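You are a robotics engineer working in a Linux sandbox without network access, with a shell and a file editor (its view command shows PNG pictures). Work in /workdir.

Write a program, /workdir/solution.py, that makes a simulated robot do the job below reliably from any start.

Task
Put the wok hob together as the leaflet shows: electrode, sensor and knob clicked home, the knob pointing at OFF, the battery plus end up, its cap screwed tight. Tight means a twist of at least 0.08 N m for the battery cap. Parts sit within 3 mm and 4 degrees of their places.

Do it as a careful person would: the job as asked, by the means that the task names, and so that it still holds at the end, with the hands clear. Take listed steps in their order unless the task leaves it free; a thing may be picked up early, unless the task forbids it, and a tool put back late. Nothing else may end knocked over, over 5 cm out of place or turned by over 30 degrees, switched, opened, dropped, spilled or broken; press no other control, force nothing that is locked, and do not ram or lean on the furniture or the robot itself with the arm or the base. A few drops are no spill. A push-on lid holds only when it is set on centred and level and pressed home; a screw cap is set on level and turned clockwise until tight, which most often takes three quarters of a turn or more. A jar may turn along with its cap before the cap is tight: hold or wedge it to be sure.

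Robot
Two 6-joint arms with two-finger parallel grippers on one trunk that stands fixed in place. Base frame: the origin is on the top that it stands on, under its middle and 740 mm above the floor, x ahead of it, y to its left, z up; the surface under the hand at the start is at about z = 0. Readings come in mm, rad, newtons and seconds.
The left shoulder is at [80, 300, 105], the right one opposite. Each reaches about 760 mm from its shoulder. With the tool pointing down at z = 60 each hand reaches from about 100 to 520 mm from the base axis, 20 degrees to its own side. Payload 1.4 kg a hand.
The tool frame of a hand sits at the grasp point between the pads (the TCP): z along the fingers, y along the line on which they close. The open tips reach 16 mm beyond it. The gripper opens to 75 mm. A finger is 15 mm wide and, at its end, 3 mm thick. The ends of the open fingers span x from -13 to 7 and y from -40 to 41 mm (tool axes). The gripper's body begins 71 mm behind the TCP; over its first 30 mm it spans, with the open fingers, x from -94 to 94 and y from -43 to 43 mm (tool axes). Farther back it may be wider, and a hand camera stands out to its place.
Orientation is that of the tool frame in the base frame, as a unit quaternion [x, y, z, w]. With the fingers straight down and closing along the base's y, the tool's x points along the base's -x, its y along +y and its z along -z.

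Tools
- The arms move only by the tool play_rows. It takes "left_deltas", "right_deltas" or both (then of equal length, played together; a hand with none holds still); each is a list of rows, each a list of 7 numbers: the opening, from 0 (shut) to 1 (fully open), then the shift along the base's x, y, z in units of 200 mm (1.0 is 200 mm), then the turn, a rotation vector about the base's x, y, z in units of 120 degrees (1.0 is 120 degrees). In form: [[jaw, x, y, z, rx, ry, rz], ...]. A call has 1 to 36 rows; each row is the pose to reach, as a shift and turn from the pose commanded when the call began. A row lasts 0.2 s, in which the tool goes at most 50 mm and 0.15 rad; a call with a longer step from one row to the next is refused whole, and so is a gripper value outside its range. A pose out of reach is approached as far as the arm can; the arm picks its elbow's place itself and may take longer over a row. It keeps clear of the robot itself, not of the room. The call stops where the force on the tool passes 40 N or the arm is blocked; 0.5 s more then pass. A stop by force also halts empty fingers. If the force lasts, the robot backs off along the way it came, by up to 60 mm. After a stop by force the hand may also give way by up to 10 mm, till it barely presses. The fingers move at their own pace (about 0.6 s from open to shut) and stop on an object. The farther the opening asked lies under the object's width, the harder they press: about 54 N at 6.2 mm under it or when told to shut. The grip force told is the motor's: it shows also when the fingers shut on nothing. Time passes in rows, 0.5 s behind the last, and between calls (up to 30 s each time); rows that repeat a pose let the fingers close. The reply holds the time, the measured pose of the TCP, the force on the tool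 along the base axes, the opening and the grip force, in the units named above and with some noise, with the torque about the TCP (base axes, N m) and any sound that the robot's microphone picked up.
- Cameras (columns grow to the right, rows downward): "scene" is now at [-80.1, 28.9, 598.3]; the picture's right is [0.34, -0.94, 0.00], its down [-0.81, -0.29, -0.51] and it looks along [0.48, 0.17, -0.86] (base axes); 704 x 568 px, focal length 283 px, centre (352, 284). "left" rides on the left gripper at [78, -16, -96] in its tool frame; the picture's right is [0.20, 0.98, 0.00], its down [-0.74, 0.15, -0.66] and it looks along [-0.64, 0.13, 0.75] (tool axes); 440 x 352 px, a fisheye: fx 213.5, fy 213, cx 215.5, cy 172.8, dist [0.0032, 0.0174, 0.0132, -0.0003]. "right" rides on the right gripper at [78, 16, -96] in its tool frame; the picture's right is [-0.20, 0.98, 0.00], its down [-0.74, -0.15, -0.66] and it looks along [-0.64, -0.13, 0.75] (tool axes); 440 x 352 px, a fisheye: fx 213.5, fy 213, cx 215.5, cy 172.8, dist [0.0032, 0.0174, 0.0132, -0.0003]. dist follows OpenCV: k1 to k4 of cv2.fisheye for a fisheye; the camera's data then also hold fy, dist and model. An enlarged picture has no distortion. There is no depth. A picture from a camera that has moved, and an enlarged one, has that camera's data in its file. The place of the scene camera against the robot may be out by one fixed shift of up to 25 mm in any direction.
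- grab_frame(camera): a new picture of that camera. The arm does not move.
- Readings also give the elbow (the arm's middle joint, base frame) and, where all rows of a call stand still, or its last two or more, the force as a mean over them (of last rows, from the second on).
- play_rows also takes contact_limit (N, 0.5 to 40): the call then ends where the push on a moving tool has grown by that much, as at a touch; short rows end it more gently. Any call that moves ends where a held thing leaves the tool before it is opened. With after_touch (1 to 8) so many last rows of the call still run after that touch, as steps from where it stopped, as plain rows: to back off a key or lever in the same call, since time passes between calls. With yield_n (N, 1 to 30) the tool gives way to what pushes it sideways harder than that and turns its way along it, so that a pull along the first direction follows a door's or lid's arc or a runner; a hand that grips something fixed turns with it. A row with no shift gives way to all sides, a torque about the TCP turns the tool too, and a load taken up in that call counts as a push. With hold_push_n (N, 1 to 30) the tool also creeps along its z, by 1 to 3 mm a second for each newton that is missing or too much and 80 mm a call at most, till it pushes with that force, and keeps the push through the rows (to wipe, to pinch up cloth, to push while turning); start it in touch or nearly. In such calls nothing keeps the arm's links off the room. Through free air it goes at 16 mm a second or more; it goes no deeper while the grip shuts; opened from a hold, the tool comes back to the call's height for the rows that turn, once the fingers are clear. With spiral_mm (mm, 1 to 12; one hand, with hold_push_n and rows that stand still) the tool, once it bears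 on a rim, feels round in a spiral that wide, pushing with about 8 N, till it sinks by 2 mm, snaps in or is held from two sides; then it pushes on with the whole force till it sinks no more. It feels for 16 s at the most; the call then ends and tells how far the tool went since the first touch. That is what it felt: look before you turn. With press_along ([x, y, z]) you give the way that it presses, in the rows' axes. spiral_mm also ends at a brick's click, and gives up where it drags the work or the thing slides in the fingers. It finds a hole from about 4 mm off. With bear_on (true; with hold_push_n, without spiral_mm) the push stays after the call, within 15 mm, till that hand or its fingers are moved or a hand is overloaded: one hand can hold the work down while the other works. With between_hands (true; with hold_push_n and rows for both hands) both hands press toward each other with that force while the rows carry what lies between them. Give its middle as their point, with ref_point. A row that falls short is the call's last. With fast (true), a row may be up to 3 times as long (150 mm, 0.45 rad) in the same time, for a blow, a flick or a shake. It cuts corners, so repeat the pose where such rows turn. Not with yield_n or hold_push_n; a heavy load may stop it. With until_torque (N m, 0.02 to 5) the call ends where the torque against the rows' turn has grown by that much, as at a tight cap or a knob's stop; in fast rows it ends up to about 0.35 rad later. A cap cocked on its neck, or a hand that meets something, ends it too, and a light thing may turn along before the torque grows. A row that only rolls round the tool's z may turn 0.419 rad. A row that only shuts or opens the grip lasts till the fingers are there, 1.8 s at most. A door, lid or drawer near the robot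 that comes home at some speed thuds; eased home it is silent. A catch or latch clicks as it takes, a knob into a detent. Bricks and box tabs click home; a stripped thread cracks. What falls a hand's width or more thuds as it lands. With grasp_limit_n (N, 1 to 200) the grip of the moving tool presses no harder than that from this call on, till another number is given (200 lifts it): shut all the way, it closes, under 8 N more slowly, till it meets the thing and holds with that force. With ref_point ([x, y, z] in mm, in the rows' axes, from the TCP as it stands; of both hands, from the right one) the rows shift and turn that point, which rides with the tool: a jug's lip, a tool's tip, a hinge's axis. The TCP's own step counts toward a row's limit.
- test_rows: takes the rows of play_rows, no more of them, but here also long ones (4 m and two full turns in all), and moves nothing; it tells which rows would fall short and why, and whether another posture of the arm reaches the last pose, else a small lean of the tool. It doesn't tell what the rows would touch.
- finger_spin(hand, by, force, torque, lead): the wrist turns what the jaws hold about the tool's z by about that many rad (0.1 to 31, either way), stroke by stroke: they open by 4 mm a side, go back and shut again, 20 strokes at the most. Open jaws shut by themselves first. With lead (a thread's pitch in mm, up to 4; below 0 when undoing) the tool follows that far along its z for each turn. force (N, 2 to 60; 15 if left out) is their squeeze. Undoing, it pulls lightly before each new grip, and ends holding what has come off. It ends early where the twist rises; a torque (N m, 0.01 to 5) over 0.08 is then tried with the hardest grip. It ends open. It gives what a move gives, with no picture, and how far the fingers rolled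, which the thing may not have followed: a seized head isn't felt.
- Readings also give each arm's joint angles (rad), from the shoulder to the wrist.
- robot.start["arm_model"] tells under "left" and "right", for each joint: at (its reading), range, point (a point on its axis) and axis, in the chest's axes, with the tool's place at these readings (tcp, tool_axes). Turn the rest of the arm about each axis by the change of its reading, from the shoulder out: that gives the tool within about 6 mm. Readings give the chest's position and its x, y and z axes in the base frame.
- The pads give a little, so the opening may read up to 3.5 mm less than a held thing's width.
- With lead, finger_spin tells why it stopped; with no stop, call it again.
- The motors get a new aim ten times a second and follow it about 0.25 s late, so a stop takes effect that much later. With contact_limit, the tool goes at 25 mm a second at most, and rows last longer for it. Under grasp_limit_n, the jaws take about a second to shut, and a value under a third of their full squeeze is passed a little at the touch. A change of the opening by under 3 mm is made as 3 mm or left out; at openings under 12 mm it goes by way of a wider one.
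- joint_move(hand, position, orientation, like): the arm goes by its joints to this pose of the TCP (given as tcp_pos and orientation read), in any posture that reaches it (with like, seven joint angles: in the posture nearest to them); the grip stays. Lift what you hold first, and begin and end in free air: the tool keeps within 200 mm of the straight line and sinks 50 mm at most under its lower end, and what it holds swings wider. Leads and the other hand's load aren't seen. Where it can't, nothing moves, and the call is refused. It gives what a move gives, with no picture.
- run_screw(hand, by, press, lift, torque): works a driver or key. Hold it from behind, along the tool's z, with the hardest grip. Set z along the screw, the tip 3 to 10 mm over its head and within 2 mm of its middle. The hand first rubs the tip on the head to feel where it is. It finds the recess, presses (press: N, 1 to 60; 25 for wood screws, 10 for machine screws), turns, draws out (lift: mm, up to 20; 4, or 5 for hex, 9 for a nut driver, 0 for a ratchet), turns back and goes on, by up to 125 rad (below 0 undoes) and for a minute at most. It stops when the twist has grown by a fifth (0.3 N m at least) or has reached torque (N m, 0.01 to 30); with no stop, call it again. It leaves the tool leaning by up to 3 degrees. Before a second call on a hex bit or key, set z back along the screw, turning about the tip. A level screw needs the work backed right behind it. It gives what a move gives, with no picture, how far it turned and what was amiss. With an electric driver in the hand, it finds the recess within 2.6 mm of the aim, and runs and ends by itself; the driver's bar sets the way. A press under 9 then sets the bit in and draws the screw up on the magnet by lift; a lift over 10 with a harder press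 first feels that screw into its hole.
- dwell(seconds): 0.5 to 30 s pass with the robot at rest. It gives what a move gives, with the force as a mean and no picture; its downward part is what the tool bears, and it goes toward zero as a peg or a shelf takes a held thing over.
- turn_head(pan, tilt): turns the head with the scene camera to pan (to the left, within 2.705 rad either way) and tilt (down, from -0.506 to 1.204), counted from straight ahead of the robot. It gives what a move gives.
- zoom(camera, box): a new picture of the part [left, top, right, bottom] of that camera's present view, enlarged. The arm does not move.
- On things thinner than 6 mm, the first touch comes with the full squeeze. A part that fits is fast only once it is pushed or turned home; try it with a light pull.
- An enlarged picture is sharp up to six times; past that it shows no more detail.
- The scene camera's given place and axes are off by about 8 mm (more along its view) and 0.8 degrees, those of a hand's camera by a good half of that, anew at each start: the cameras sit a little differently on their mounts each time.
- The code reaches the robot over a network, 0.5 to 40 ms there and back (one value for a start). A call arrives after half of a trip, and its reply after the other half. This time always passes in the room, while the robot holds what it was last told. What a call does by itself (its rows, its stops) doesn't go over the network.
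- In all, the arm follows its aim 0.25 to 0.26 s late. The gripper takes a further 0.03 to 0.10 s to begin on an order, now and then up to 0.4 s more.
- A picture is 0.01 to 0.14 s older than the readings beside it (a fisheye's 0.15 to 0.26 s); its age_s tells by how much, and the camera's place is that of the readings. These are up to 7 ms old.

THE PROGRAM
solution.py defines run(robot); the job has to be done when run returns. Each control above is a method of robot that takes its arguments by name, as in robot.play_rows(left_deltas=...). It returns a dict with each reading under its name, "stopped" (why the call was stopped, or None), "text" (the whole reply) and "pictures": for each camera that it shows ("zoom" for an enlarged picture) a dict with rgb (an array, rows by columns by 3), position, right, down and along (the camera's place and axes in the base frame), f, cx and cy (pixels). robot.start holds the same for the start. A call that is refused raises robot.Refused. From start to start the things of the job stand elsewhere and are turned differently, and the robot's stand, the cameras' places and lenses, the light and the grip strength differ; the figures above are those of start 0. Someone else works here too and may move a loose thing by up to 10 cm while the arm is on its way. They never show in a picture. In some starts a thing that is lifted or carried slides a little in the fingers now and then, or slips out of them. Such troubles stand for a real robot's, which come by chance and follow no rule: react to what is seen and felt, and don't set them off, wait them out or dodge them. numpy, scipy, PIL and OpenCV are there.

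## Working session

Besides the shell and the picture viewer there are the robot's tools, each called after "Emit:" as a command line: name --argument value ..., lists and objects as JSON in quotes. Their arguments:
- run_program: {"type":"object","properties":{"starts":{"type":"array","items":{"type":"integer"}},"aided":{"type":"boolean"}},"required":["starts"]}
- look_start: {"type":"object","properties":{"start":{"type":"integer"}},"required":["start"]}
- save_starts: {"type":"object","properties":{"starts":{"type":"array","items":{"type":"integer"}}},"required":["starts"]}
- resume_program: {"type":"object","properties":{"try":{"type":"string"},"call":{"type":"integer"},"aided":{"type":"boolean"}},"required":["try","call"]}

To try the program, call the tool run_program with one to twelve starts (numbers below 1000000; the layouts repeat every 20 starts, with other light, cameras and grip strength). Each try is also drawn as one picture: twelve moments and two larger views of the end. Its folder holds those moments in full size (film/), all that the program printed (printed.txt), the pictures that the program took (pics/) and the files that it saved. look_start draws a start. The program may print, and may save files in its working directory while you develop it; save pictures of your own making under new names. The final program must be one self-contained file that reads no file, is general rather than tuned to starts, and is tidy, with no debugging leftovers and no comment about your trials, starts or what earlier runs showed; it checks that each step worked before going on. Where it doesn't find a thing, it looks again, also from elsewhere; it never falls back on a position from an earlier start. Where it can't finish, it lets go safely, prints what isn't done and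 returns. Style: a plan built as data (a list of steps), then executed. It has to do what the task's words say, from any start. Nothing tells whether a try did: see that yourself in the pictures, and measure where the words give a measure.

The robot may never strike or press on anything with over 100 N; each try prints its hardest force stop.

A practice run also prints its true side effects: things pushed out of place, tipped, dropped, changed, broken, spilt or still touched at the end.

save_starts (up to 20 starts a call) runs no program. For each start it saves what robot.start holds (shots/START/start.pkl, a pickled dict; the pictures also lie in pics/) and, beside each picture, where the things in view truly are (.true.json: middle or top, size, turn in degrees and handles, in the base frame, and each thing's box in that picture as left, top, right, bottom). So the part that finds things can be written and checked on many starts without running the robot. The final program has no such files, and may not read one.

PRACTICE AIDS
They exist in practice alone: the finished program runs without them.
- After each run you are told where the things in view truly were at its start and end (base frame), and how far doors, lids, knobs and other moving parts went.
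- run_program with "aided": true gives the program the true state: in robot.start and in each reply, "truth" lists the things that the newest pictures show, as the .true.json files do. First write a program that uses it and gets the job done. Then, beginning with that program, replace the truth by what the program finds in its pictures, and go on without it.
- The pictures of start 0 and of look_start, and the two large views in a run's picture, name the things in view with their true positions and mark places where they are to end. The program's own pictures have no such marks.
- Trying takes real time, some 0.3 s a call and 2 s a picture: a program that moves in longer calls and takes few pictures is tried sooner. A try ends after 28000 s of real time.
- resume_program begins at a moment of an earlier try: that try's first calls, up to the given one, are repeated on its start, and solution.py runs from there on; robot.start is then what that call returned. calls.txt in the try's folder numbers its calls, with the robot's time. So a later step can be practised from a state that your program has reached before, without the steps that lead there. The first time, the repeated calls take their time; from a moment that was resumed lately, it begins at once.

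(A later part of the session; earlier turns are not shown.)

```bash
cd /workdir; wc -l src/*.py; cat src/a_geom.py src/b_shapes.py src/c_vision.py
```

```text
   248 src/a_geom.py
    65 src/b_shapes.py
   226 src/c_vision.py
   277 src/d_arm.py
   317 src/e_cell.py
   123 src/f_parts.py
    84 src/g_look.py
   252 src/g_search.py
   208 src/h_plan.py
   335 src/i_work.py
    68 src/j_main.py
    54 src/y_dev.py
  2257 total
"""Assembles the wok hob: finds each part with the cameras, carries it to its seat and checks it there."""
import itertools
import re
from collections import Counter
from contextlib import suppress
from dataclasses import dataclass, field, replace

import cv2
import numpy as np
from scipy.linalg import block_diag
from scipy.spatial import ConvexHull
from scipy.spatial.transform import Rotation

# ---------------------------------------------------------------- poses (mm, rad)

DEG = np.pi / 180
X, Y, Z = np.eye(3)
norm = np.linalg.norm


def unit(v):
    v = np.asarray(v, float)
    return v / (norm(v, axis=-1, keepdims=True) + 1e-12)


def rot(vector):
    return cv2.Rodrigues(np.asarray(vector, float))[0]


def rotvec(R):
    v = np.array([R[2, 1] - R[1, 2], R[0, 2] - R[2, 0], R[1, 0] - R[0, 1]]) / 2
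    s, c = norm(v), (R[0, 0] + R[1, 1] + R[2, 2] - 1) / 2
    if c < -0.99:
        return Rotation.from_matrix(R).as_rotvec()
    return v if s < 1e-9 else v * np.arctan2(s, c) / s


def pose(R=None, p=(0, 0, 0)):
    T = np.eye(4)
    if R is not None:
        T[:3, :3] = R
    T[:3, 3] = p
    return T


def inv(T):
    return pose(T[:3, :3].T, -T[:3, :3].T @ T[:3, 3])


def apply(T, points):
    return np.asarray(points, float) @ T[:3, :3].T + T[:3, 3]


def nudge(v):
    """The pose made of the shift v[:3] and the turn v[3:]."""
    return pose(rot(v[3:6]), v[:3])


def moved(T, shift=(0, 0, 0), turn=(0, 0, 0)):
    """T shifted along, and turned in place about, the outer frame's axes."""
    return pose(rot(turn) @ T[:3, :3], T[:3, 3] + shift)


def gap(A, B):
    """The shift and turn with which moved() takes A to B."""
    return np.concatenate([B[:3, 3] - A[:3, 3], rotvec(B[:3, :3] @ A[:3, :3].T)])


def swing(a, b):
    """The smallest turn that takes direction a to direction b."""
    axis = np.cross(a, b)
    angle = np.arctan2(norm(axis), np.dot(a, b))
    return unit(axis if norm(axis) > 1e-9 else np.cross(a, [0.6, 0.8, 0.01])) * angle


def wrap(angle, period=2 * np.pi):
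    return (angle + period / 2) % period - period / 2


def first(pair):
    return pair[0]


def heading(v):
    return np.arctan2(v[1], v[0])


# ---------------------------------------------------------------- solids

def straight_edge(p, q, count, outline):
    return p + np.outer((np.arange(count) + 0.5) / count, q - p), np.tile(unit(q - p), (count, 1)), np.full(count, outline)


class Lathe:
    """A solid of revolution about an upright axis, given by its outline of (radius, height) corners."""

    def __init__(self, outline, paint, at=(0, 0)):
        self.outline, self.paint = np.array(outline, float), paint
        self.at = np.array([at[0], at[1], 0.0])
        (self.r0, self.z0), (self.r1, self.z1) = self.outline.T, np.roll(self.outline, -1, 0).T
        self.flat = np.abs(self.z1 - self.z0) < 1e-6
        self.wall = ~self.flat & (self.r0 + self.r1 > 0)
        faces = unit(np.stack([self.z1 - self.z0, self.r0 - self.r1], 1))
        self.rims = [(r, z, np.array(pair)) for (r, z), *pair in zip(self.outline, faces, np.roll(faces, 1, 0)) if r]
        self.centre = self.at + Z * (self.z0.min() + self.z0.max()) / 2
        self.reach = np.hypot(self.r0.max(), np.ptp(self.z0) / 2)

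    def edges(self, eye, count):
        """Points and directions of the edges seen from eye, and whether each is on an outline or only a crease."""
        found, eye = [], eye - self.at
        for r, z, faces in self.rims:
            a = np.linspace(0, 2 * np.pi, max(10, count(2 * np.pi * r)), endpoint=False)
            facing = faces @ [eye[0] * np.cos(a) + eye[1] * np.sin(a) - r, eye[2] - z + 0 * a] > 0
            outline = facing[0] != facing[1]
            if faces[0] @ faces[1] > 0.85:
                a, outline = a[outline], outline[outline]
            found.append((np.stack([r * np.cos(a), r * np.sin(a), z + 0 * a], 1) + self.at,
                          np.stack([-np.sin(a), np.cos(a), 0 * a], 1), outline))
        for r0, z0, r1, z1 in zip(*(v[self.wall] for v in (self.r0, self.z0, self.r1, self.z1))):
            c = (r0 + (r1 - r0) * (eye[2] - z0) / (z1 - z0)) / (norm(eye[:2]) + 1e-9)
            n = count(np.hypot(r1 - r0, z1 - z0) * (abs(c) < 0.98))
            for side in (-1, 1) if n else ():
                a = heading(eye) + side * np.arccos(np.clip(c, -1, 1))
                p, q = (self.at + (r * np.cos(a), r * np.sin(a), z) for r, z in ((r0, z0), (r1, z1)))
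                found.append(straight_edge(p, q, n, True))
        return found

    def hit(self, eye, rays):
        """How far each ray goes until it meets the solid."""
        o, dz = eye - self.at, rays[:, 2:]
        dd, od, oo = (rays[:, :2] ** 2).sum(1)[:, None], (rays[:, :2] @ o[:2])[:, None], o[:2] @ o[:2]
        with np.errstate(all='ignore'):
            r0, r1 = self.r0[self.flat], self.r1[self.flat]
            t = (self.z0[self.flat] - o[2]) / dz
            r = np.sqrt(oo + 2 * t * od + t * t * dd)
            found = [np.where((t > 0) & ((r - r0) * (r - r1) <= 0), t, np.inf)]
            r0, z0, r1, z1 = (v[self.wall] for v in (self.r0, self.z0, self.r1, self.z1))
            slope = (r1 - r0) / (z1 - z0)
            here = r0 + slope * (o[2] - z0)
            a, b = dd - (slope * dz) ** 2, od - here * slope * dz
            root = np.sqrt(b * b - a * (oo - here ** 2))
            for t in ((-b - root) / a, (-b + root) / a):
                z = o[2] + t * dz
                found.append(np.where((t > 0) & ((z - z0) * (z - z1) <= 0), t, np.inf))
        return np.hstack(found).min(1)

    def distance(self, points):
        """Distance of points from the surface, below zero inside."""
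        r, z = norm(points[:, :2] - self.at[:2], axis=1)[:, None], points[:, 2:]
        real = self.flat | self.wall
        r0, z0, dr, dz = self.r0[real], self.z0[real], (self.r1 - self.r0)[real], (self.z1 - self.z0)[real]
        s = np.clip(((r - r0) * dr + (z - z0) * dz) / (dr * dr + dz * dz), 0, 1)
        near = np.sqrt(((r - r0 - s * dr) ** 2 + (z - z0 - s * dz) ** 2).min(1))
        crossed = ((z0 > z) != (z0 + dz > z)) & (r < r0 + dr * (z - z0) / (dz + 1e-12))
        return np.where(crossed.sum(1) % 2, -near, near)

    def skin(self, spacing):
        """Points spread over the surface."""
        points = []
        for p, q in zip(self.outline, np.roll(self.outline, -1, 0)):
            for r, z in np.linspace(p, q, int(norm(q - p) / spacing * (p[0] + q[0] > 0)) + 1, endpoint=False):
                a = np.linspace(0, 2 * np.pi, int(2 * np.pi * r / spacing) + 1 + 3 * (r > 2), endpoint=False)
                points.append(np.stack([r * np.cos(a), r * np.sin(a), z + 0 * a], 1))
        return np.vstack(points) + self.at


class Block:
    """A convex solid, given by its corners."""

    def __init__(self, corners, paint):
        self.corners, self.paint = np.array(corners, float), paint
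        hull = ConvexHull(self.corners)
        self.planes = np.unique(hull.equations.round(6), axis=0)
        self.ridges = [(*self.corners[np.intersect1d(hull.simplices[i], hull.simplices[j])], hull.equations[[i, j], :3])
                       for i, row in enumerate(hull.neighbors) for j in row
                       if i < j and hull.equations[i, :3] @ hull.equations[j, :3] < 0.97]
        self.centre = self.corners.mean(0)
        self.reach = norm(self.corners - self.centre, axis=1).max()

    def edges(self, eye, count):
        ridges = [(p, q, np.prod(faces @ (eye - p)) < 0, faces[0] @ faces[1] < 0.7) for p, q, faces in self.ridges]
        return [straight_edge(p, q, max(1, count(norm(q - p))), outline)
                for p, q, outline, sharp in ridges if outline or sharp]

    def hit(self, eye, rays):
        slope = rays @ self.planes[:, :3].T + 1e-12
        t = -(self.planes[:, :3] @ eye + self.planes[:, 3]) / slope
        enter, leave = np.where(slope < 0, t, -np.inf).max(1), np.where(slope > 0, t, np.inf).min(1)
        return np.where((enter < leave) & (enter > 0), enter, np.inf)

    def distance(self, points):
        return (points @ self.planes[:, :3].T + self.planes[:, 3]).max(1)

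    def skin(self, spacing):
        points = [self.corners] + [edge[0] for edge in self.edges(Z, lambda length: int(length / spacing))]
        for a, b, c in self.corners[ConvexHull(self.corners).simplices]:
            n = int(2 * max(norm(b - a), norm(c - a)) / spacing) + 1
            points.append([a + (i * (b - a) + j * (c - a)) / n for i in range(n) for j in range(n - i)])
        return np.vstack(points)


def box(xs, ys, zs, paint, T=np.eye(4)):
    return Block(apply(T, list(itertools.product(xs, ys, zs))), paint)


def rounded_box(xs, ys, zs, paint, radius):
    corners = itertools.product(*((low + radius, high - radius) for low, high in (xs, ys, zs)))
    return Block([c + radius * unit(way) for c in corners for way in itertools.product((-1, 0, 1), repeat=3)], paint)


def skin(solids, spacing):
    """Points over the outside of some solids, about spacing apart."""
    points = np.vstack([s.skin(spacing) for s in solids])
    points = points[np.min([s.distance(points) for s in solids], 0) > -0.5]
    kept = []
    while len(points):
        kept.append(points[0])
        points = points[norm(points - points[0], axis=1) > 0.7 * spacing]
    return np.array(kept)


def distance(things, points, enough):
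    """Distance of each point from the nearest solid, told up to enough; things is a list of (solids, pose)."""
    flat = points.reshape(-1, 3)
    result, squares = np.full(len(flat), float(enough)), (flat * flat).sum(1)
    for solids, T in things:
        for solid in solids:
            c = apply(T, solid.centre)
            near = np.flatnonzero(squares - 2 * (flat @ c) < (solid.reach + enough) ** 2 - c @ c)
            if len(near):
                result[near] = np.minimum(result[near], solid.distance(apply(inv(T), flat[near])))
    return result.reshape(points.shape[:-1])


def cast(things, eye, rays):
    """Depth and number of the first solid along each ray; things is a list of (solids, pose)."""
    depth, which = np.full(len(rays), np.inf), np.full(len(rays), -1)
    for number, (solid, T) in enumerate((s, T) for solids, T in things for s in solids):
        to = apply(T, solid.centre) - eye
        beyond = to @ to - solid.reach ** 2
        near = np.flatnonzero(rays @ to > (np.sqrt(beyond) if beyond > 0 else -np.inf))
        if len(near):
            t = solid.hit(apply(inv(T), eye), rays[near] @ T[:3, :3])
            closer = t < depth[near]
            depth[near[closer]], which[near[closer]] = t[closer], number
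    return depth, which


# ---------------------------------------------------------------- the hob, its parts and the gripper
# The world frame is the hob's: on the table under the middle of the case, x toward its back, y to the left.

WORLD = np.eye(4)
BURNER, SPINDLE, WELL = (35.25, 0), (-100, -75), (-100, 75)
WHITE_SOCKET, BRASS_SOCKET = (-10.8, 44.05), (-10.8, -44.05)


def tube(inner, outer, low, high, paint, at=(0, 0), bevel=0.0):
    top = [(outer, high - bevel), (outer - bevel, high)] if bevel else [(outer, high)]
    top += [(inner + bevel, high), (inner, high - bevel)] if bevel and inner else [(inner, high)]
    return Lathe([(inner, low), (outer, low), *top], paint, at)


HOB = [box((-138, 138), (-125, 125), (26.2, 72), 'cream'),
       tube(0, 83.2, 72, 78, 'steel', BURNER, 3.2),
       tube(15.4, 23, 78, 92, 'steel', BURNER, 0.6),
       tube(3.7, 8, 78, 88, 'white', WHITE_SOCKET, 0.6),
       tube(4.7, 8, 78, 88, 'brass', BRASS_SOCKET, 0.6),
       tube(0, 4, 72, 94, 'brass', SPINDLE, 1),
       tube(7.7, 10.75, 72, 83, 'black', WELL, 0.6)]
BOARD = [box((-154.7, 155), (-400, 400), (0, 11.7), 'wood'), box((-143, -107), (-385, -235), (12, 26), 'wood')]
UNDER_BOARD = [box((-154.7, 155), (-400, 400), (-60, 12), None)]
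HOLDER_HOLES = ((-125, -255, 17), (-125, -310, 17), (-125, -365, 12))
KEEP_CLEAR = [box((225, 600), (-900, 900), (0, 290), None), box((340, 600), (-1200, 1200), (0, 900), None),
              box((-150, 170), (-640, -400), (0, 82), None), box((-110, 130), (-620, -415), (0, 120), None),
              box((-115, 170), (455, 640), (0, 45), None), box((-250, 400), (630, 1100), (0, 90), None)]

ELECTRODE = [Lathe([(0, 0), (2.5, 0), (3.5, 1), (3.5, 9), (6.2, 9), (6.2, 25), (4, 29), (0, 29)], 'white'),
             tube(0, 1.2, 29, 35, 'steel', bevel=0.7)]
SENSOR = [Lathe([(0, 0), (3.5, 0), (4.5, 1), (4.5, 9), (6.5, 9), (6.5, 22), (0, 22)], 'brass'),
          Lathe([(0, 22), (3, 22), (3, 31), (1, 37), (0, 37)], 'copper')]
BURNER_HEAD = [Lathe([(0, 0), (13.5, 0), (15, 1.5), (15, 14), (48, 14), (48, 19), (34.3, 19), (34.3, 21.2), (32.2, 23.5),
                      (0, 23.5)], 'steel'), tube(10.4, 16, 23.5, 40, 'steel', bevel=0.6)]
FLAME_RING = [tube(35, 48, 0, 14, 'brass', bevel=0.6)]
RING_COVER = [Lathe([(30, 0), (33.5, 0), (34.4, 0.9), (34.4, 6.6), (50, 6.6), (50, 13.8), (49.4, 14.4), (30.6, 14.4),
                     (30, 13.8)], 'black')]
CROWN = [Lathe([(0, 0), (8.5, 0), (10, 1.5), (10, 10), (19, 10), (19, 21.4), (18.4, 22), (13, 22), (12.4, 21.4),
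                (12.4, 13.7), (0, 13.7)], 'brass')]
CROWN_COVER = [Lathe([(0, 0), (10.5, 0), (12, 1.5), (12, 7), (21, 7), (21, 14), (0, 16)], 'black')]
COLLAR = [tube(4.4, 23.7, 0, 8.9, 'red', bevel=0.6)]
BATTERY = [tube(0, 7, 0, 37, 'green'), tube(6.9, 7, 37, 49.3, 'copper'), tube(0, 6.9, 37, 49.3, 'green'),
           tube(0, 2.7, 49.3, 50.5, 'steel')]
KNOB = [tube(0, 19, 0, 14.6, 'black', bevel=3.15), rounded_box((-16.5, 16.5), (-5.55, 5.55), (8, 26.2), 'black', 2.15),
        box((0, 15.15), (-2.6, 2.6), (22, 26.45), 'white')]
CAP = [Lathe([(11.2, 0), (15, 0), (15, 23.7), (14.1, 24.8), (0, 24.8), (0, 22), (11.2, 22)], 'black')]
WOK_STAND = [tube(85, 93, 0, 13.5, 'black')] + [
    box(radii, (-3.15, 3.15), heights, 'black', pose(rot(Z * angle * DEG)))
    for angle in (45, 135, 225, 315) for radii, heights in (((86, 93.4), (13.5, 61.8)), ((40.2, 93.4), (61.8, 73.7)))]

# A finger's cross-sections along the tool's z: z, span in x, span in y from the pad outward.
FINGER_SECTIONS = ((15.7, (-6.5, 5), (0, 2)), (-15, (-34, 5), (0, 6.5)), (-30, (-50, 5), (1, 13)),
                   (-53, (-90, 5), (3, 23.5)), (-68, (-92, 5), (3, 23.5)))
FINGER = [Block([(x, y, z) for z, xs, ys in pair for x in xs for y in ys], 'black')
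          for pair in zip(FINGER_SECTIONS, FINGER_SECTIONS[1:])]
PALM = [box((-94, 7), (-48, 48), (-97, -66), 'black'), tube(0, 31, -195, -97, 'black', (-44, 0))]
CAMERA_CASE = box((-14, 14), (-14, 14), (-29, -1), 'black')
PAD = np.array([-0.5, 0, 10.0])     # the middle of a fingertip's pad in the tool's frame
FULL_OPENING = 75.0


def finger_poses(opening):
    return pose(p=Y * opening / 2), pose(np.diag([1, -1, 1]), -Y * opening / 2)


# ---------------------------------------------------------------- pictures and edge fitting

class View:
    """A picture with its lens; `told` is the camera's pose as read, `T` the best guess of the true one."""

    def __init__(self, picture, camera):
        self.camera = camera
        self.rgb = np.asarray(picture['rgb'], np.float32)
        self.size = np.array(self.rgb.shape[1::-1])
        self.focal = np.array([picture['f'], picture.get('fy', picture['f'])], float)
        self.centre = np.array([picture['cx'], picture['cy']], float) - 0.5
        self.bend = picture.get('dist') if picture.get('model') == 'fisheye' else None
        u, _, vt = np.linalg.svd(np.array([picture['right'], picture['down'], picture['along']], float).T)
        self.T = self.told = pose(u @ vt, picture['position'])
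        self.smooth = cv2.GaussianBlur(self.rgb, (0, 0), 0.7)

    def stretch(self, angle):
        return 1 + sum(k * angle ** (2 * i + 2) for i, k in enumerate(self.bend))

    def lens(self, p):
        """Pixels of points given in the camera's frame."""
        if self.bend is None:
            return p[..., :2] / np.maximum(p[..., 2:], 1e-3) * self.focal + self.centre
        r = norm(p[..., :2], axis=-1, keepdims=True) + 1e-9
        angle = np.arctan2(r, p[..., 2:])
        return p[..., :2] / r * angle * self.stretch(angle) * self.focal + self.centre

    def pixels(self, points):
        return self.lens(apply(inv(self.T), points))

    def rays(self, pixels):
        p = (np.asarray(pixels, float) - self.centre) / self.focal
        ahead = np.ones(p.shape[:-1] + (1,))
        if self.bend is not None:
            angle = r = norm(p, axis=-1, keepdims=True) + 1e-9
            for _ in range(8):
                angle = r / self.stretch(angle)
            p, ahead = p / r * np.sin(angle), np.cos(angle)
        return unit(np.concatenate([p, ahead], -1)) @ self.T[:3, :3].T

    def on_level(self, pixels, height):
        rays, eye = self.rays(pixels), self.T[:3, 3]
        return eye + rays * (height - eye[2]) / np.minimum(rays[..., 2:], -1e-3)

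    def shrunk(self, by):
        return cv2.resize(self.smooth, None, fx=1 / by, fy=1 / by, interpolation=cv2.INTER_AREA)

    def shows(self, pixels, margin=3):
        inside = ((pixels > margin) & (pixels < self.size - 1 - margin)).all(-1)
        if self.bend is not None:
            inside &= norm((pixels - self.centre) / self.focal, axis=-1) < 1.02
        return inside


def stitch(views, low, high, scale=2.0):
    """One view straight down, at scale pixels a mm from corner low to corner high, made of views from one place."""
    eye = views[0].T[:3, 3]
    width, height = (np.subtract(high, low)[::-1] * scale).astype(int)
    cx, cy = (high - eye[:2])[::-1] * scale
    picture = dict(rgb=np.zeros((height, width, 3), np.float32), f=scale * eye[2], cx=cx, cy=cy,
                   right=-Y, down=-X, along=-Z, position=eye)
    blank, best = View(picture, None), np.zeros((height, width), np.float32)
    for view in views:
        marks = np.float32([(3, 3), (5, 3), (5, 5), (3, 5)] * view.size / 8)
        warp = cv2.getPerspectiveTransform(marks, np.float32(blank.pixels(eye + 100 * view.rays(marks))))
        inland = np.float32(np.minimum.outer(*(np.bartlett(n) for n in view.size[::-1])))
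        inland, rgb = (cv2.warpPerspective(image, warp, (width, height)) for image in (inland, view.rgb))
        better = inland > best
        picture['rgb'][better], best[better] = rgb[better], inland[better]
    return View(picture, views[0].camera)


def grid(low, high, counts):
    """The middles of so many equal cells between two corners."""
    return np.stack(np.meshgrid(*(np.linspace(a, b, 2 * n + 1)[1::2] for a, b, n in zip(low, high, counts))), -1)


def sample(image, pixels):
    pixels = np.asarray(pixels, np.float32)
    return cv2.remap(image, pixels[..., 0], pixels[..., 1], cv2.INTER_LINEAR, borderMode=cv2.BORDER_REPLICATE)


def grain(image):
    """Two maps that tell the direction of the edges in an image, much alike for weak and strong ones."""
    image = np.log(cv2.GaussianBlur(image, (0, 0), 0.8) + 40)
    gx, gy = cv2.Sobel(image, -1, 1, 0) / 8, cv2.Sobel(image, -1, 0, 1) / 8
    size = (gx * gx + gy * gy).sum(2) + 0.025 ** 2
    return [cv2.GaussianBlur(f.sum(2) / size, (0, 0), 0.8) for f in (gx * gx - gy * gy, 2 * gx * gy)]


def shifted_sums(image, pixels, weights, reach):
    """The weighted sum of an image over some pixels, for each shift of them by up to reach."""
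    steps = np.arange(-reach, reach + 1)
    u, v = (np.clip(p.astype(int)[:, None] + steps, 0, n - 1) for p, n in zip(pixels.T, image.shape[::-1]))
    return np.tensordot(np.float32(weights), image[v[:, :, None], u[:, None]], 1)


def peaks(score, apart):
    """The pixels at which a map is highest within so many pixels, the highest first."""
    v, u = np.nonzero(score == cv2.dilate(score, np.ones((2 * apart + 1, 2 * apart + 1))))
    return np.stack([u, v], 1)[np.argsort(-score[v, u])]


class Trace:
    """The edges of some solids that a view shows, and the picture's edges that lie near them."""

    def __init__(self, view, solids, T, blockers=(), spacing=5.0):
        """T and the blockers' poses are in the camera's frame."""
        self.view = view
        eye = inv(T)[:3, 3]
        edges = []
        for solid in solids:
            step = spacing * max(norm(solid.centre - eye), 60) / view.focal[0]
            edges += solid.edges(eye, lambda length: int(min(length / step, 30 + length / step / 4, 220) + 0.5))
        points, along, outline = map(np.concatenate, zip(*edges))
        p = apply(T, points)
        keep = np.flatnonzero(view.shows(view.lens(p)) & (p[:, 2] > 15))
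        p = p[keep]
        keep = keep[(cast([(solids, T), *blockers], np.zeros(3), unit(p))[0] > norm(p, axis=1) - 0.4)
                    & (norm(np.cross(along[keep] @ T[:3, :3].T, unit(p)), axis=1) > 0.25)]
        self.points, self.along, self.outline = points[keep], along[keep], outline[keep]
        self.lay(T)

    def lay(self, T):
        self.at = self.view.lens(apply(T, self.points))
        self.tangent = unit(self.view.lens(apply(T, self.points + 0.05 * self.along)) - self.at)
        self.normal = self.tangent[:, ::-1] * [1, -1]

    def search(self, reach):
        """Finds the strongest picture edges across each model edge, within reach pixels."""
        self.offsets, self.strength = np.zeros((2, len(self.at), 4))
        if not len(self.at):
            return
        steps = np.arange(-int(reach) - 2, int(reach) + 3)
        line = self.at[:, None] + steps[:, None] * self.normal[:, None]
        colour = sum(sample(self.view.smooth, line + k * self.tangent[:, None]) for k in (-1.5, 0, 1.5)) / 3
        slope = norm(colour[:, 2:] - colour[:, :-2], axis=2)
        a, b, c = slope[:, :-2], slope[:, 1:-1], slope[:, 2:]
        contrast = (b - 3) / (colour[:, 2:-2].mean(2) + 50)
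        strength = np.where((b > a) & (b >= c) & (contrast > 0.025), contrast / (np.abs(contrast) + 0.12), 0)
        place = steps[2:-2] + 0.5 * (a - c) / np.minimum(a - 2 * b + c, -1e-6)
        best = np.argsort(-strength, axis=1)[:, :4]
        self.strength = np.take_along_axis(strength, best, 1)
        self.offsets = np.where(self.strength > 0, np.take_along_axis(place, best, 1), 1e3)

    def across(self, T):
        return ((self.view.lens(apply(T, self.points)) - self.at) * self.normal).sum(1)

    def match(self, across, scale):
        """The miss of each edge point against its likeliest picture edge, and the weight of that pairing."""
        miss = self.offsets - across[:, None]
        weight = self.strength / (1 + (miss / scale) ** 2) ** 2
        rows, best = np.arange(len(miss)), weight.argmax(1)
        return miss[rows, best], weight[rows, best]

    def support(self, T, within=1.2):
        """For each edge point, whether the picture has an edge there."""
        self.lay(T)
        self.search(3)
        return ((np.abs(self.offsets) < within) & (self.strength > 0.22)).any(1)

    def agreement(self, grain, shrink, reach):
        """How well the edges lie along the grain of the shrunk picture, for each shift of up to reach of its pixels."""
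        nx, ny = self.normal.T
        return sum(shifted_sums(field, (self.at + 0.5) / shrink, weights, reach)
                   for field, weights in zip(grain, (nx * nx - ny * ny, 2 * nx * ny))) / max(len(nx), 1)

    def slides(self, reach, count=1):
        """The shifts in the picture, up to reach pixels, at which the edges match best."""
        shrink = max(1.0, reach / 30)
        reach = int(np.ceil(reach / shrink))
        score = self.agreement(grain(self.view.shrunk(shrink)), shrink, reach)
        return [(peak - reach) * shrink for peak in peaks(score, 2)[:count]]


@dataclass
class Sight:
    """Solids expected in a view. place(x) is their pose in the camera's frame for the unknowns x."""
    view: View
    solids: list
    place: object
    blockers: object = lambda x: ()
    weight: float = 1.0
    scale: float = 1.0      # pixels for each unit of the reach of a search


@dataclass
class Fit:
    x: np.ndarray
    spread: np.ndarray
    shares: list
    counts: list

    @property
    def share(self):
        """The part of all expected outline points that the pictures bear out."""
        return float(np.dot(self.shares, self.counts) / max(sum(self.counts), 1))


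EDGE_NOISE = 1.0


def fit_edges(sights, prior, start=None, reaches=(10, 5, 3)):
    """Finds the unknowns (zero on average, with covariance or deviations prior) that lay the models on the pictures."""
    prior = np.asarray(prior, float)
    stiffness = np.diag(prior ** -2.0) if prior.ndim == 1 else np.linalg.inv(prior)
    x = np.zeros(len(prior)) if start is None else np.array(start, float)
    for reach in reaches:
        traces = [Trace(s.view, s.solids, s.place(x), s.blockers(x)) for s in sights]
        slopes = []
        for s, trace in zip(sights, traces):
            trace.search(max(3, reach * s.scale))
            slopes.append(np.stack([trace.across(s.place(x + step)) for step in 1e-5 * np.eye(len(x))], 1) / 1e-5)
        step = np.zeros(len(x))
        for narrow in np.geomspace(0.6, 0.2, 8):
            A, b = stiffness.copy(), -stiffness @ (x + step)
            for s, trace, J in zip(sights, traces, slopes):
                miss, weight = trace.match(J @ step, max(0.8, narrow * max(3, reach * s.scale)))
                weight = weight * s.weight / EDGE_NOISE ** 2
                A, b = A + J.T @ (J * weight[:, None]), b + J.T @ (weight * miss)
            step += np.linalg.solve(A, b)
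        x = x + step
    found = [trace.support(s.place(x))[trace.outline] for s, trace in zip(sights, traces)]
    return Fit(x, np.linalg.inv(A), [f.mean() if len(f) else 0.0 for f in found], [len(f) for f in found])
```

```bash
cd /workdir; cat src/d_arm.py
```

```text
# ---------------------------------------------------------------- arms

class Trouble(Exception):
    """A step that didn't work out."""


def link(axis, angle, shift):
    """Poses that shift and then turn about one of their own axes, for an array of angles."""
    T = np.zeros(np.shape(angle) + (4, 4))
    i, j = (axis + 1) % 3, (axis + 2) % 3
    T[..., axis, axis] = T[..., 3, 3] = 1
    T[..., i, i] = T[..., j, j] = np.cos(angle)
    T[..., j, i], T[..., i, j], T[..., :3, 3] = np.sin(angle), -np.sin(angle), shift
    return T


def place(frames, points):
    """The points as carried by each of many frames."""
    return np.asarray(points, float) @ np.swapaxes(frames[..., :3, :3], -1, -2) + frames[..., None, :3, 3]


class Kinematics:
    """An arm's links, and the errors between its readings and its true pose, learnt from its camera's views."""

    JOINTS, AXES = [0, 1, 3, 4, 5, 6], (2, 1, 1, 1, 0, 2)
    SHOULDER, UPPER, FORE, WRIST, TOOL = (20, 0, 105), 264, (-60, 0, 245.1), 74.1, np.array([44.1, 0, 166.25])
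    MASSES = ((1, 1.47, (0, 0, 132)), (2, 0.98, (-30, 0, 122)), (3, 0.47, (-28, 0, 52)), (4, 0.4, (0, 0, 35)),
              (5, 0.75, (9, 0, 71)))
    BASE, ZERO, SAG, MOUNT = (slice(i, i + 6) for i in range(0, 24, 6))

    def __init__(self, hand, start):
        self.hand, self.side = hand, 1 if hand == 'right' else -1
        model = start['arm_model'][hand]
        self.low, self.high = np.array(model['range'])[self.JOINTS].T
        self.foot = np.array([*model['point'][0][:2], 0.0])
        self.signs = np.array([self.side, 1, 1, 1, self.side, self.side])
        self.told_mount = inv(self.told_pose(start)) @ View(start['pictures'][hand], hand).told
        self.stand = self.trim = np.eye(4)
        self.usual = np.zeros(24)
        self.usual[self.SAG] = np.array([0.04, 0.04, 0.02, 0.25, 0.25, 0.25]) * DEG
        self.doubt = np.diag(np.r_[20, 20, 4, np.array([0.5, 0.8, 1, 0.7, 0.6, 1, 3, 2, 1.5]) * DEG,
                                   np.array([0.01, 0.03, 0.05, 0.15, 0.2, 0.2]) * DEG,
                                   5, 5, 5, np.full(3, 0.7 * DEG)] ** 2)
        self.errors, self.spread, self.fixes = self.usual.copy(), self.doubt, []

    def told_pose(self, reading):
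        return pose(Rotation.from_quat(reading[self.hand + '_orientation']).as_matrix(), reading[self.hand + '_tcp_pos'])

    def chain(self, q, T=np.eye(4)):
        """The frames of the six links and of the tool, for one or many sets of joint angles."""
        angles = (q - [0, 0, 0, 0, np.pi / 2, 0]) * self.signs
        frames = []
        for i, shift in enumerate((self.foot, self.SHOULDER, Z * self.UPPER, self.FORE, Z * self.WRIST, 0)):
            T = T @ link(self.AXES[i], angles[..., i], shift)
            frames.append(T)
        return frames + [T @ pose(p=self.TOOL)]

    def jacobian(self, frames):
        axes = np.array([f[:3, a] for f, a in zip(frames, self.AXES)]) * self.signs[:, None]
        return np.vstack([np.cross(axes, [frames[6][:3, 3] - f[:3, 3] for f in frames[:6]]).T, axes.T])

    def weight_torque(self, q):
        frames, torque = self.chain(q), np.zeros(np.shape(q))
        for k, mass, centre in self.MASSES:
            centre = place(frames[k], [centre])[..., 0, :]
            for i in range(1, k + 1):
                arm, axis = centre - frames[i][..., :3, 3], frames[i][..., :3, self.AXES[i]]
                torque[..., i] += 0.00981 * mass * (arm[..., 0] * axis[..., 1] - arm[..., 1] * axis[..., 0])
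        return torque * self.signs

    def base(self, errors=None):
        """The robot's base frame in the world, as this arm has it."""
        errors = self.errors if errors is None else errors
        return self.trim @ self.stand @ pose(p=self.foot) @ nudge(errors[self.BASE]) @ pose(p=-self.foot)

    def frames(self, q, errors=None, torque=None):
        """The true frames in the world for joint angles as read."""
        errors = self.errors if errors is None else errors
        torque = self.weight_torque(q) if torque is None else torque
        return self.chain(q + errors[self.ZERO] + errors[self.SAG] * torque, self.base(errors))

    def mount(self, errors=None):
        return self.told_mount @ nudge((self.errors if errors is None else errors)[self.MOUNT])

    def ideal_joints(self, T):
        R = T[..., :3, :3]
        wrist = T[..., :3, 3] - R @ self.TOOL - self.foot
        yaw = np.arctan2(wrist[..., 1], wrist[..., 0])
        R = link(2, -yaw, 0)[..., :3, :3] @ R
        pitch = np.arctan2(R[..., 0, 2], R[..., 2, 2]) % (2 * np.pi)
        out = np.hypot(wrist[..., 0], wrist[..., 1]) - self.SHOULDER[0] - self.WRIST * np.sin(pitch)
        up = wrist[..., 2] - self.SHOULDER[2] - self.WRIST * np.cos(pitch)
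        fore = norm(self.FORE)
        with np.errstate(invalid='ignore'):
            bend = np.arccos((out ** 2 + up ** 2 - self.UPPER ** 2 - fore ** 2) / (2 * self.UPPER * fore))
        lift = np.arctan2(out, up) - np.arctan2(fore * np.sin(bend), self.UPPER + fore * np.cos(bend))
        elbow = bend - np.arctan2(self.FORE[0], self.FORE[2])
        angles = [yaw, lift, elbow, pitch - lift - elbow, -np.arcsin(np.clip(R[..., 1, 2], -1, 1)),
                  np.arctan2(R[..., 1, 0], R[..., 1, 1])]
        return np.stack(angles, -1) * self.signs + [0, 0, 0, 0, np.pi / 2, 0]

    def joints(self, T):
        """The readings at which the tool truly has the world pose T; not a number where it is out of reach."""
        q = self.ideal_joints(inv(self.base()) @ T) - self.errors[self.ZERO]
        return q - self.errors[self.SAG] * self.weight_torque(q)

    def slack(self, q):
        """How far the arm is from its joints' stops, from a straight elbow and from having its wrist over its foot."""
        low = np.maximum(self.low, [-9, -9, 0.45, -9, 0.25, -9])
        high = np.minimum(self.high, [9, 9, 9, 9, np.pi - 0.25, 9])
        pitch = np.cumsum(q[..., 1:4], -1)
        out = np.sin(pitch) @ [self.UPPER, self.FORE[2], self.WRIST] + np.cos(pitch[..., 1]) * self.FORE[0]
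        return np.nan_to_num(np.minimum(np.minimum(q - low, high - q).min(-1), (out - 55) / 150), nan=-1.0)

    def camera_slopes(self, q):
        """The camera's poses at the joint angles q, and how they change, in their own frames, with each error."""
        torque = self.weight_torque(q)
        poses = [self.frames(q, e, torque)[6] @ self.mount(e) for e in self.errors + 1e-6 * np.eye(25, 24, -1)]
        change = np.linalg.inv(poses[0]) @ np.array(poses[1:]) / 1e-6
        return poses[0], np.moveaxis(change[..., (0, 1, 2, 2, 0, 1), (3, 3, 3, 1, 2, 0)], 0, -1)

    def learn(self):
        """Fits the errors to all camera poses measured so far; poses that disagree with the rest count less."""
        q, seen, weights = (np.array(v) for v in zip(*self.fixes))
        stiffness, self.trim = np.linalg.inv(self.doubt), np.eye(4)
        for turn in range(4):
            poses, J = self.camera_slopes(q)
            miss = np.array([gap(np.eye(4), inv(a) @ b) for a, b in zip(poses, seen)])
            trust = 1 / (1 + (turn > 1) * np.einsum('ni,nij,nj->n', miss, weights, miss) / 20)
            JW = np.swapaxes(J, 1, 2) @ (weights * trust[:, None, None])
            self.spread = np.linalg.inv(stiffness + (JW @ J).sum(0))
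            self.errors = self.errors + self.spread @ (np.einsum('nij,nj->i', JW, miss)
                                                       - stiffness @ (self.errors - self.usual))


class Arm(Kinematics):
    """An arm's state, its bulk and its moves."""

    # Balls that cover the links: link, first centre, last centre, number, radius.
    LINK_BALLS = ((0, (5, 0, 25), (15, 0, 105), 3, 47), (1, (0, 0, 50), (0, 0, 170), 4, 30),
                  (1, (0, 0, 210), (0, 0, 264), 2, 48), (2, (-55, 0, 55), (-60, 0, 245), 6, 37),
                  (3, (-65, 0, 35), (-70, 0, 74), 2, 42), (5, (0, 0, 0), (0, 0, 50), 3, 34))

    STIFFNESS = np.array([80, 80, 80, 10, 10, 10])      # of the motors, N m a radian

    def __init__(self, link_to, hand, start):
        super().__init__(hand, start)
        self.link = link_to
        self.aim, self.jaw = self.told_pose(start), FULL_OPENING
        self.load, self.force, self.bias = None, np.zeros(3), np.zeros(6)
        self.radii = np.concatenate([[r] * n for *_, n, r in self.LINK_BALLS])
        self.stalk, self.skins = np.linspace((-20, 0, -135), apply(self.told_mount, -12 * Z), 7), {}
        for fine, tip, rest in ((True, 4, 12), (False, 14, 26)):
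            self.skins[fine] = (np.vstack([skin(FINGER[:1], tip), skin(FINGER[1:], rest)]),
                                np.vstack([skin(PALM[:1], 1.4 * rest), self.stalk,
                                           apply(self.told_mount, skin([CAMERA_CASE], rest))]))

    def read(self, name):
        return self.link.reading[f'{self.hand}_{name}']

    @property
    def opening(self):
        return float(self.read('opening'))

    @property
    def q(self):
        """The joint angles as read, sharpened by the finer reading of the tool's place."""
        q = np.array(self.read('joint angles'))[self.JOINTS]
        frames = self.chain(q)
        J, weight = self.jacobian(frames), np.repeat([0.1, 0.0007], 3) ** -2
        miss = gap(frames[6], self.told_pose(self.link.reading))
        return q + np.linalg.solve(J.T @ (J * weight[:, None]) + np.eye(6) / 0.0004 ** 2, J.T @ (weight * miss))

    @property
    def tool(self):
        q = self.q
        return self.frames(q, torque=self.weight_torque(q) - self.strain(q))[6]

    def balls(self, frames):
        return np.concatenate([place(frames[k], np.linspace(a, b, n)) for k, a, b, n, _ in self.LINK_BALLS], -2)

    def hand_points(self, opening, fine):
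        finger, rest = self.skins[fine]
        return np.vstack([apply(T, finger) for T in finger_poses(opening)] + [rest])

    def gripper(self, tool):
        return [(FINGER, tool @ T) for T in finger_poses(self.opening)] + [(PALM, tool)]

    def bulk(self):
        """The arm as things that hide others from a camera."""
        frames = self.frames(self.q)
        things = [([CAMERA_CASE], frames[6] @ self.mount())] + self.gripper(frames[6])
        for k, a, b, _, r in (*self.LINK_BALLS[:-1], (6, self.stalk[0], self.stalk[-2], 0, 10)):
            way = np.subtract(b, a)
            things.append(([tube(0, 0.9 * r, -0.7 * r, norm(way) + 0.7 * r, None)],
                           frames[k] @ pose(rot(swing(Z, unit(way))), a)))
        return things

    def play(self, poses):
        """Plays tool poses given in the frame of the readings."""
        for i in range(0, len(poses), 36):
            rows = [[self.jaw / FULL_OPENING, *gap(self.aim, T) / np.repeat([200, 120 * DEG], 3)]
                    for T in poses[i:i + 36]]
            reply = self.link.call('play_rows', **{self.hand + '_deltas': np.array(rows).tolist()})
            if reply['stopped']:
                self.aim, self.force, self.bias = self.told_pose(reply), np.zeros(3), np.zeros(6)
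                raise Trouble(f'the {self.hand} arm was stopped: {reply["stopped"]}')
            self.aim = poses[i:i + 36][-1]

    def follow(self, corners, pace=1.0, rest=1):
        """Goes straight, in joint angles, through the corners, easing in and out."""
        corners = np.array([self.ideal_joints(self.aim), *corners])
        if not np.isfinite(corners[0]).all():
            corners[0] = self.q
        way = np.vstack([np.linspace(a, b, 24, endpoint=False) for a, b in zip(corners, corners[1:])] + [corners[-1]])
        poses = self.chain(way)[6]
        steps = [gap(a, b) for a, b in zip(poses, poses[1:])]
        rows = np.cumsum([0] + [max(norm(s[:3]) / 42, norm(s[3:]) / 0.13) / pace + 1e-9 for s in steps])
        count = int(np.ceil(rows[-1] + min(rows[-1], 2)))
        speed = np.minimum(np.minimum(np.arange(count), np.arange(count)[::-1]) + 1, 3)
        marks = np.cumsum(speed) / speed.sum() * rows[-1]
        poses = list(self.chain(np.stack([np.interp(marks, rows, a) for a in way.T], 1))[6])
        self.play(poses + poses[-1:] * rest)

    def strain(self, q):
        """The joints' torques with which the arm bears its load and pushes on what it touches."""
        frames = self.frames(q)
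        forces = [(PAD, self.force)]
        if self.load is not None:
            forces.append((apply(self.load.in_hand, self.load.middle), self.load.weight * Z))
        wrench = sum(np.r_[force, np.cross(frames[6][:3, :3] @ point, force)] for point, force in forces)
        return self.jacobian(frames).T @ wrench / 1000

    def give(self, q):
        """How far past q the motors have to be aimed, since they and the links yield to the strain."""
        return self.strain(q) * (1 / self.STIFFNESS + self.errors[self.SAG])

    def steer(self, tool, force=(0, 0, 0), rest=0, stride=10.0):
        """Goes straight to a nearby world pose of the tool, leaning on what it meets there with the given force."""
        q = self.joints(tool)
        if self.slack(q) < -0.01:
            raise Trouble(f'the {self.hand} arm is at the end of its reach')
        self.force = np.array(force, float)
        q = np.clip(q + self.bias + self.give(q), self.low + 0.005, self.high - 0.005)
        way = gap(self.aim, self.chain(q)[6])
        count = int(max(norm(way[:3]), 200 * norm(way[3:])) / stride) + 1
        poses = [moved(self.aim, *np.split(way * i / count, 2)) for i in range(1, count + 1)]
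        self.play(poses + poses[-1:] * rest)

    def correct(self, miss, point):
        """Takes a miss (shift of the point, turn) into the bias with which the arm is steered."""
        frames = self.frames(self.q)
        shift = miss[:3] + np.cross(miss[3:], frames[6][:3, 3] - point)
        self.bias = self.bias + np.linalg.solve(self.jacobian(frames), np.r_[shift, miss[3:]])

    def settle(self, goal, held=np.eye(4), within=(0.5, 1.0), tries=8):
        """Brings the frame held, which rides on the tool, to goal, within so many mm sideways and upward.

        Tells what is left of the miss. It doesn't go on pushing against something that is in the way."""
        misses = []
        for _ in range(tries):
            self.steer(goal @ inv(held))
            miss = gap(self.tool @ held, goal)
            if norm(miss[:2]) < within[0] and abs(miss[2]) < within[1] and norm(miss[3:]) < DEG:
                break
            misses.append(miss[:3])
            if len(misses) > 2 and norm(sum(misses[-3:])) > 12 and norm(misses[-1]) > 0.75 * norm(misses[-3]):
                break
            self.correct(0.6 * miss * min(1, 10 / norm(miss[:3])), goal[:3, 3])
        note('settle', _ + 1, miss[:3], miss[3:] / DEG)  # dev
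        return miss[:3]

    def grip(self, opening):
        self.jaw = float(np.clip(opening, 0, FULL_OPENING))
        self.play([self.aim] * 2)
```

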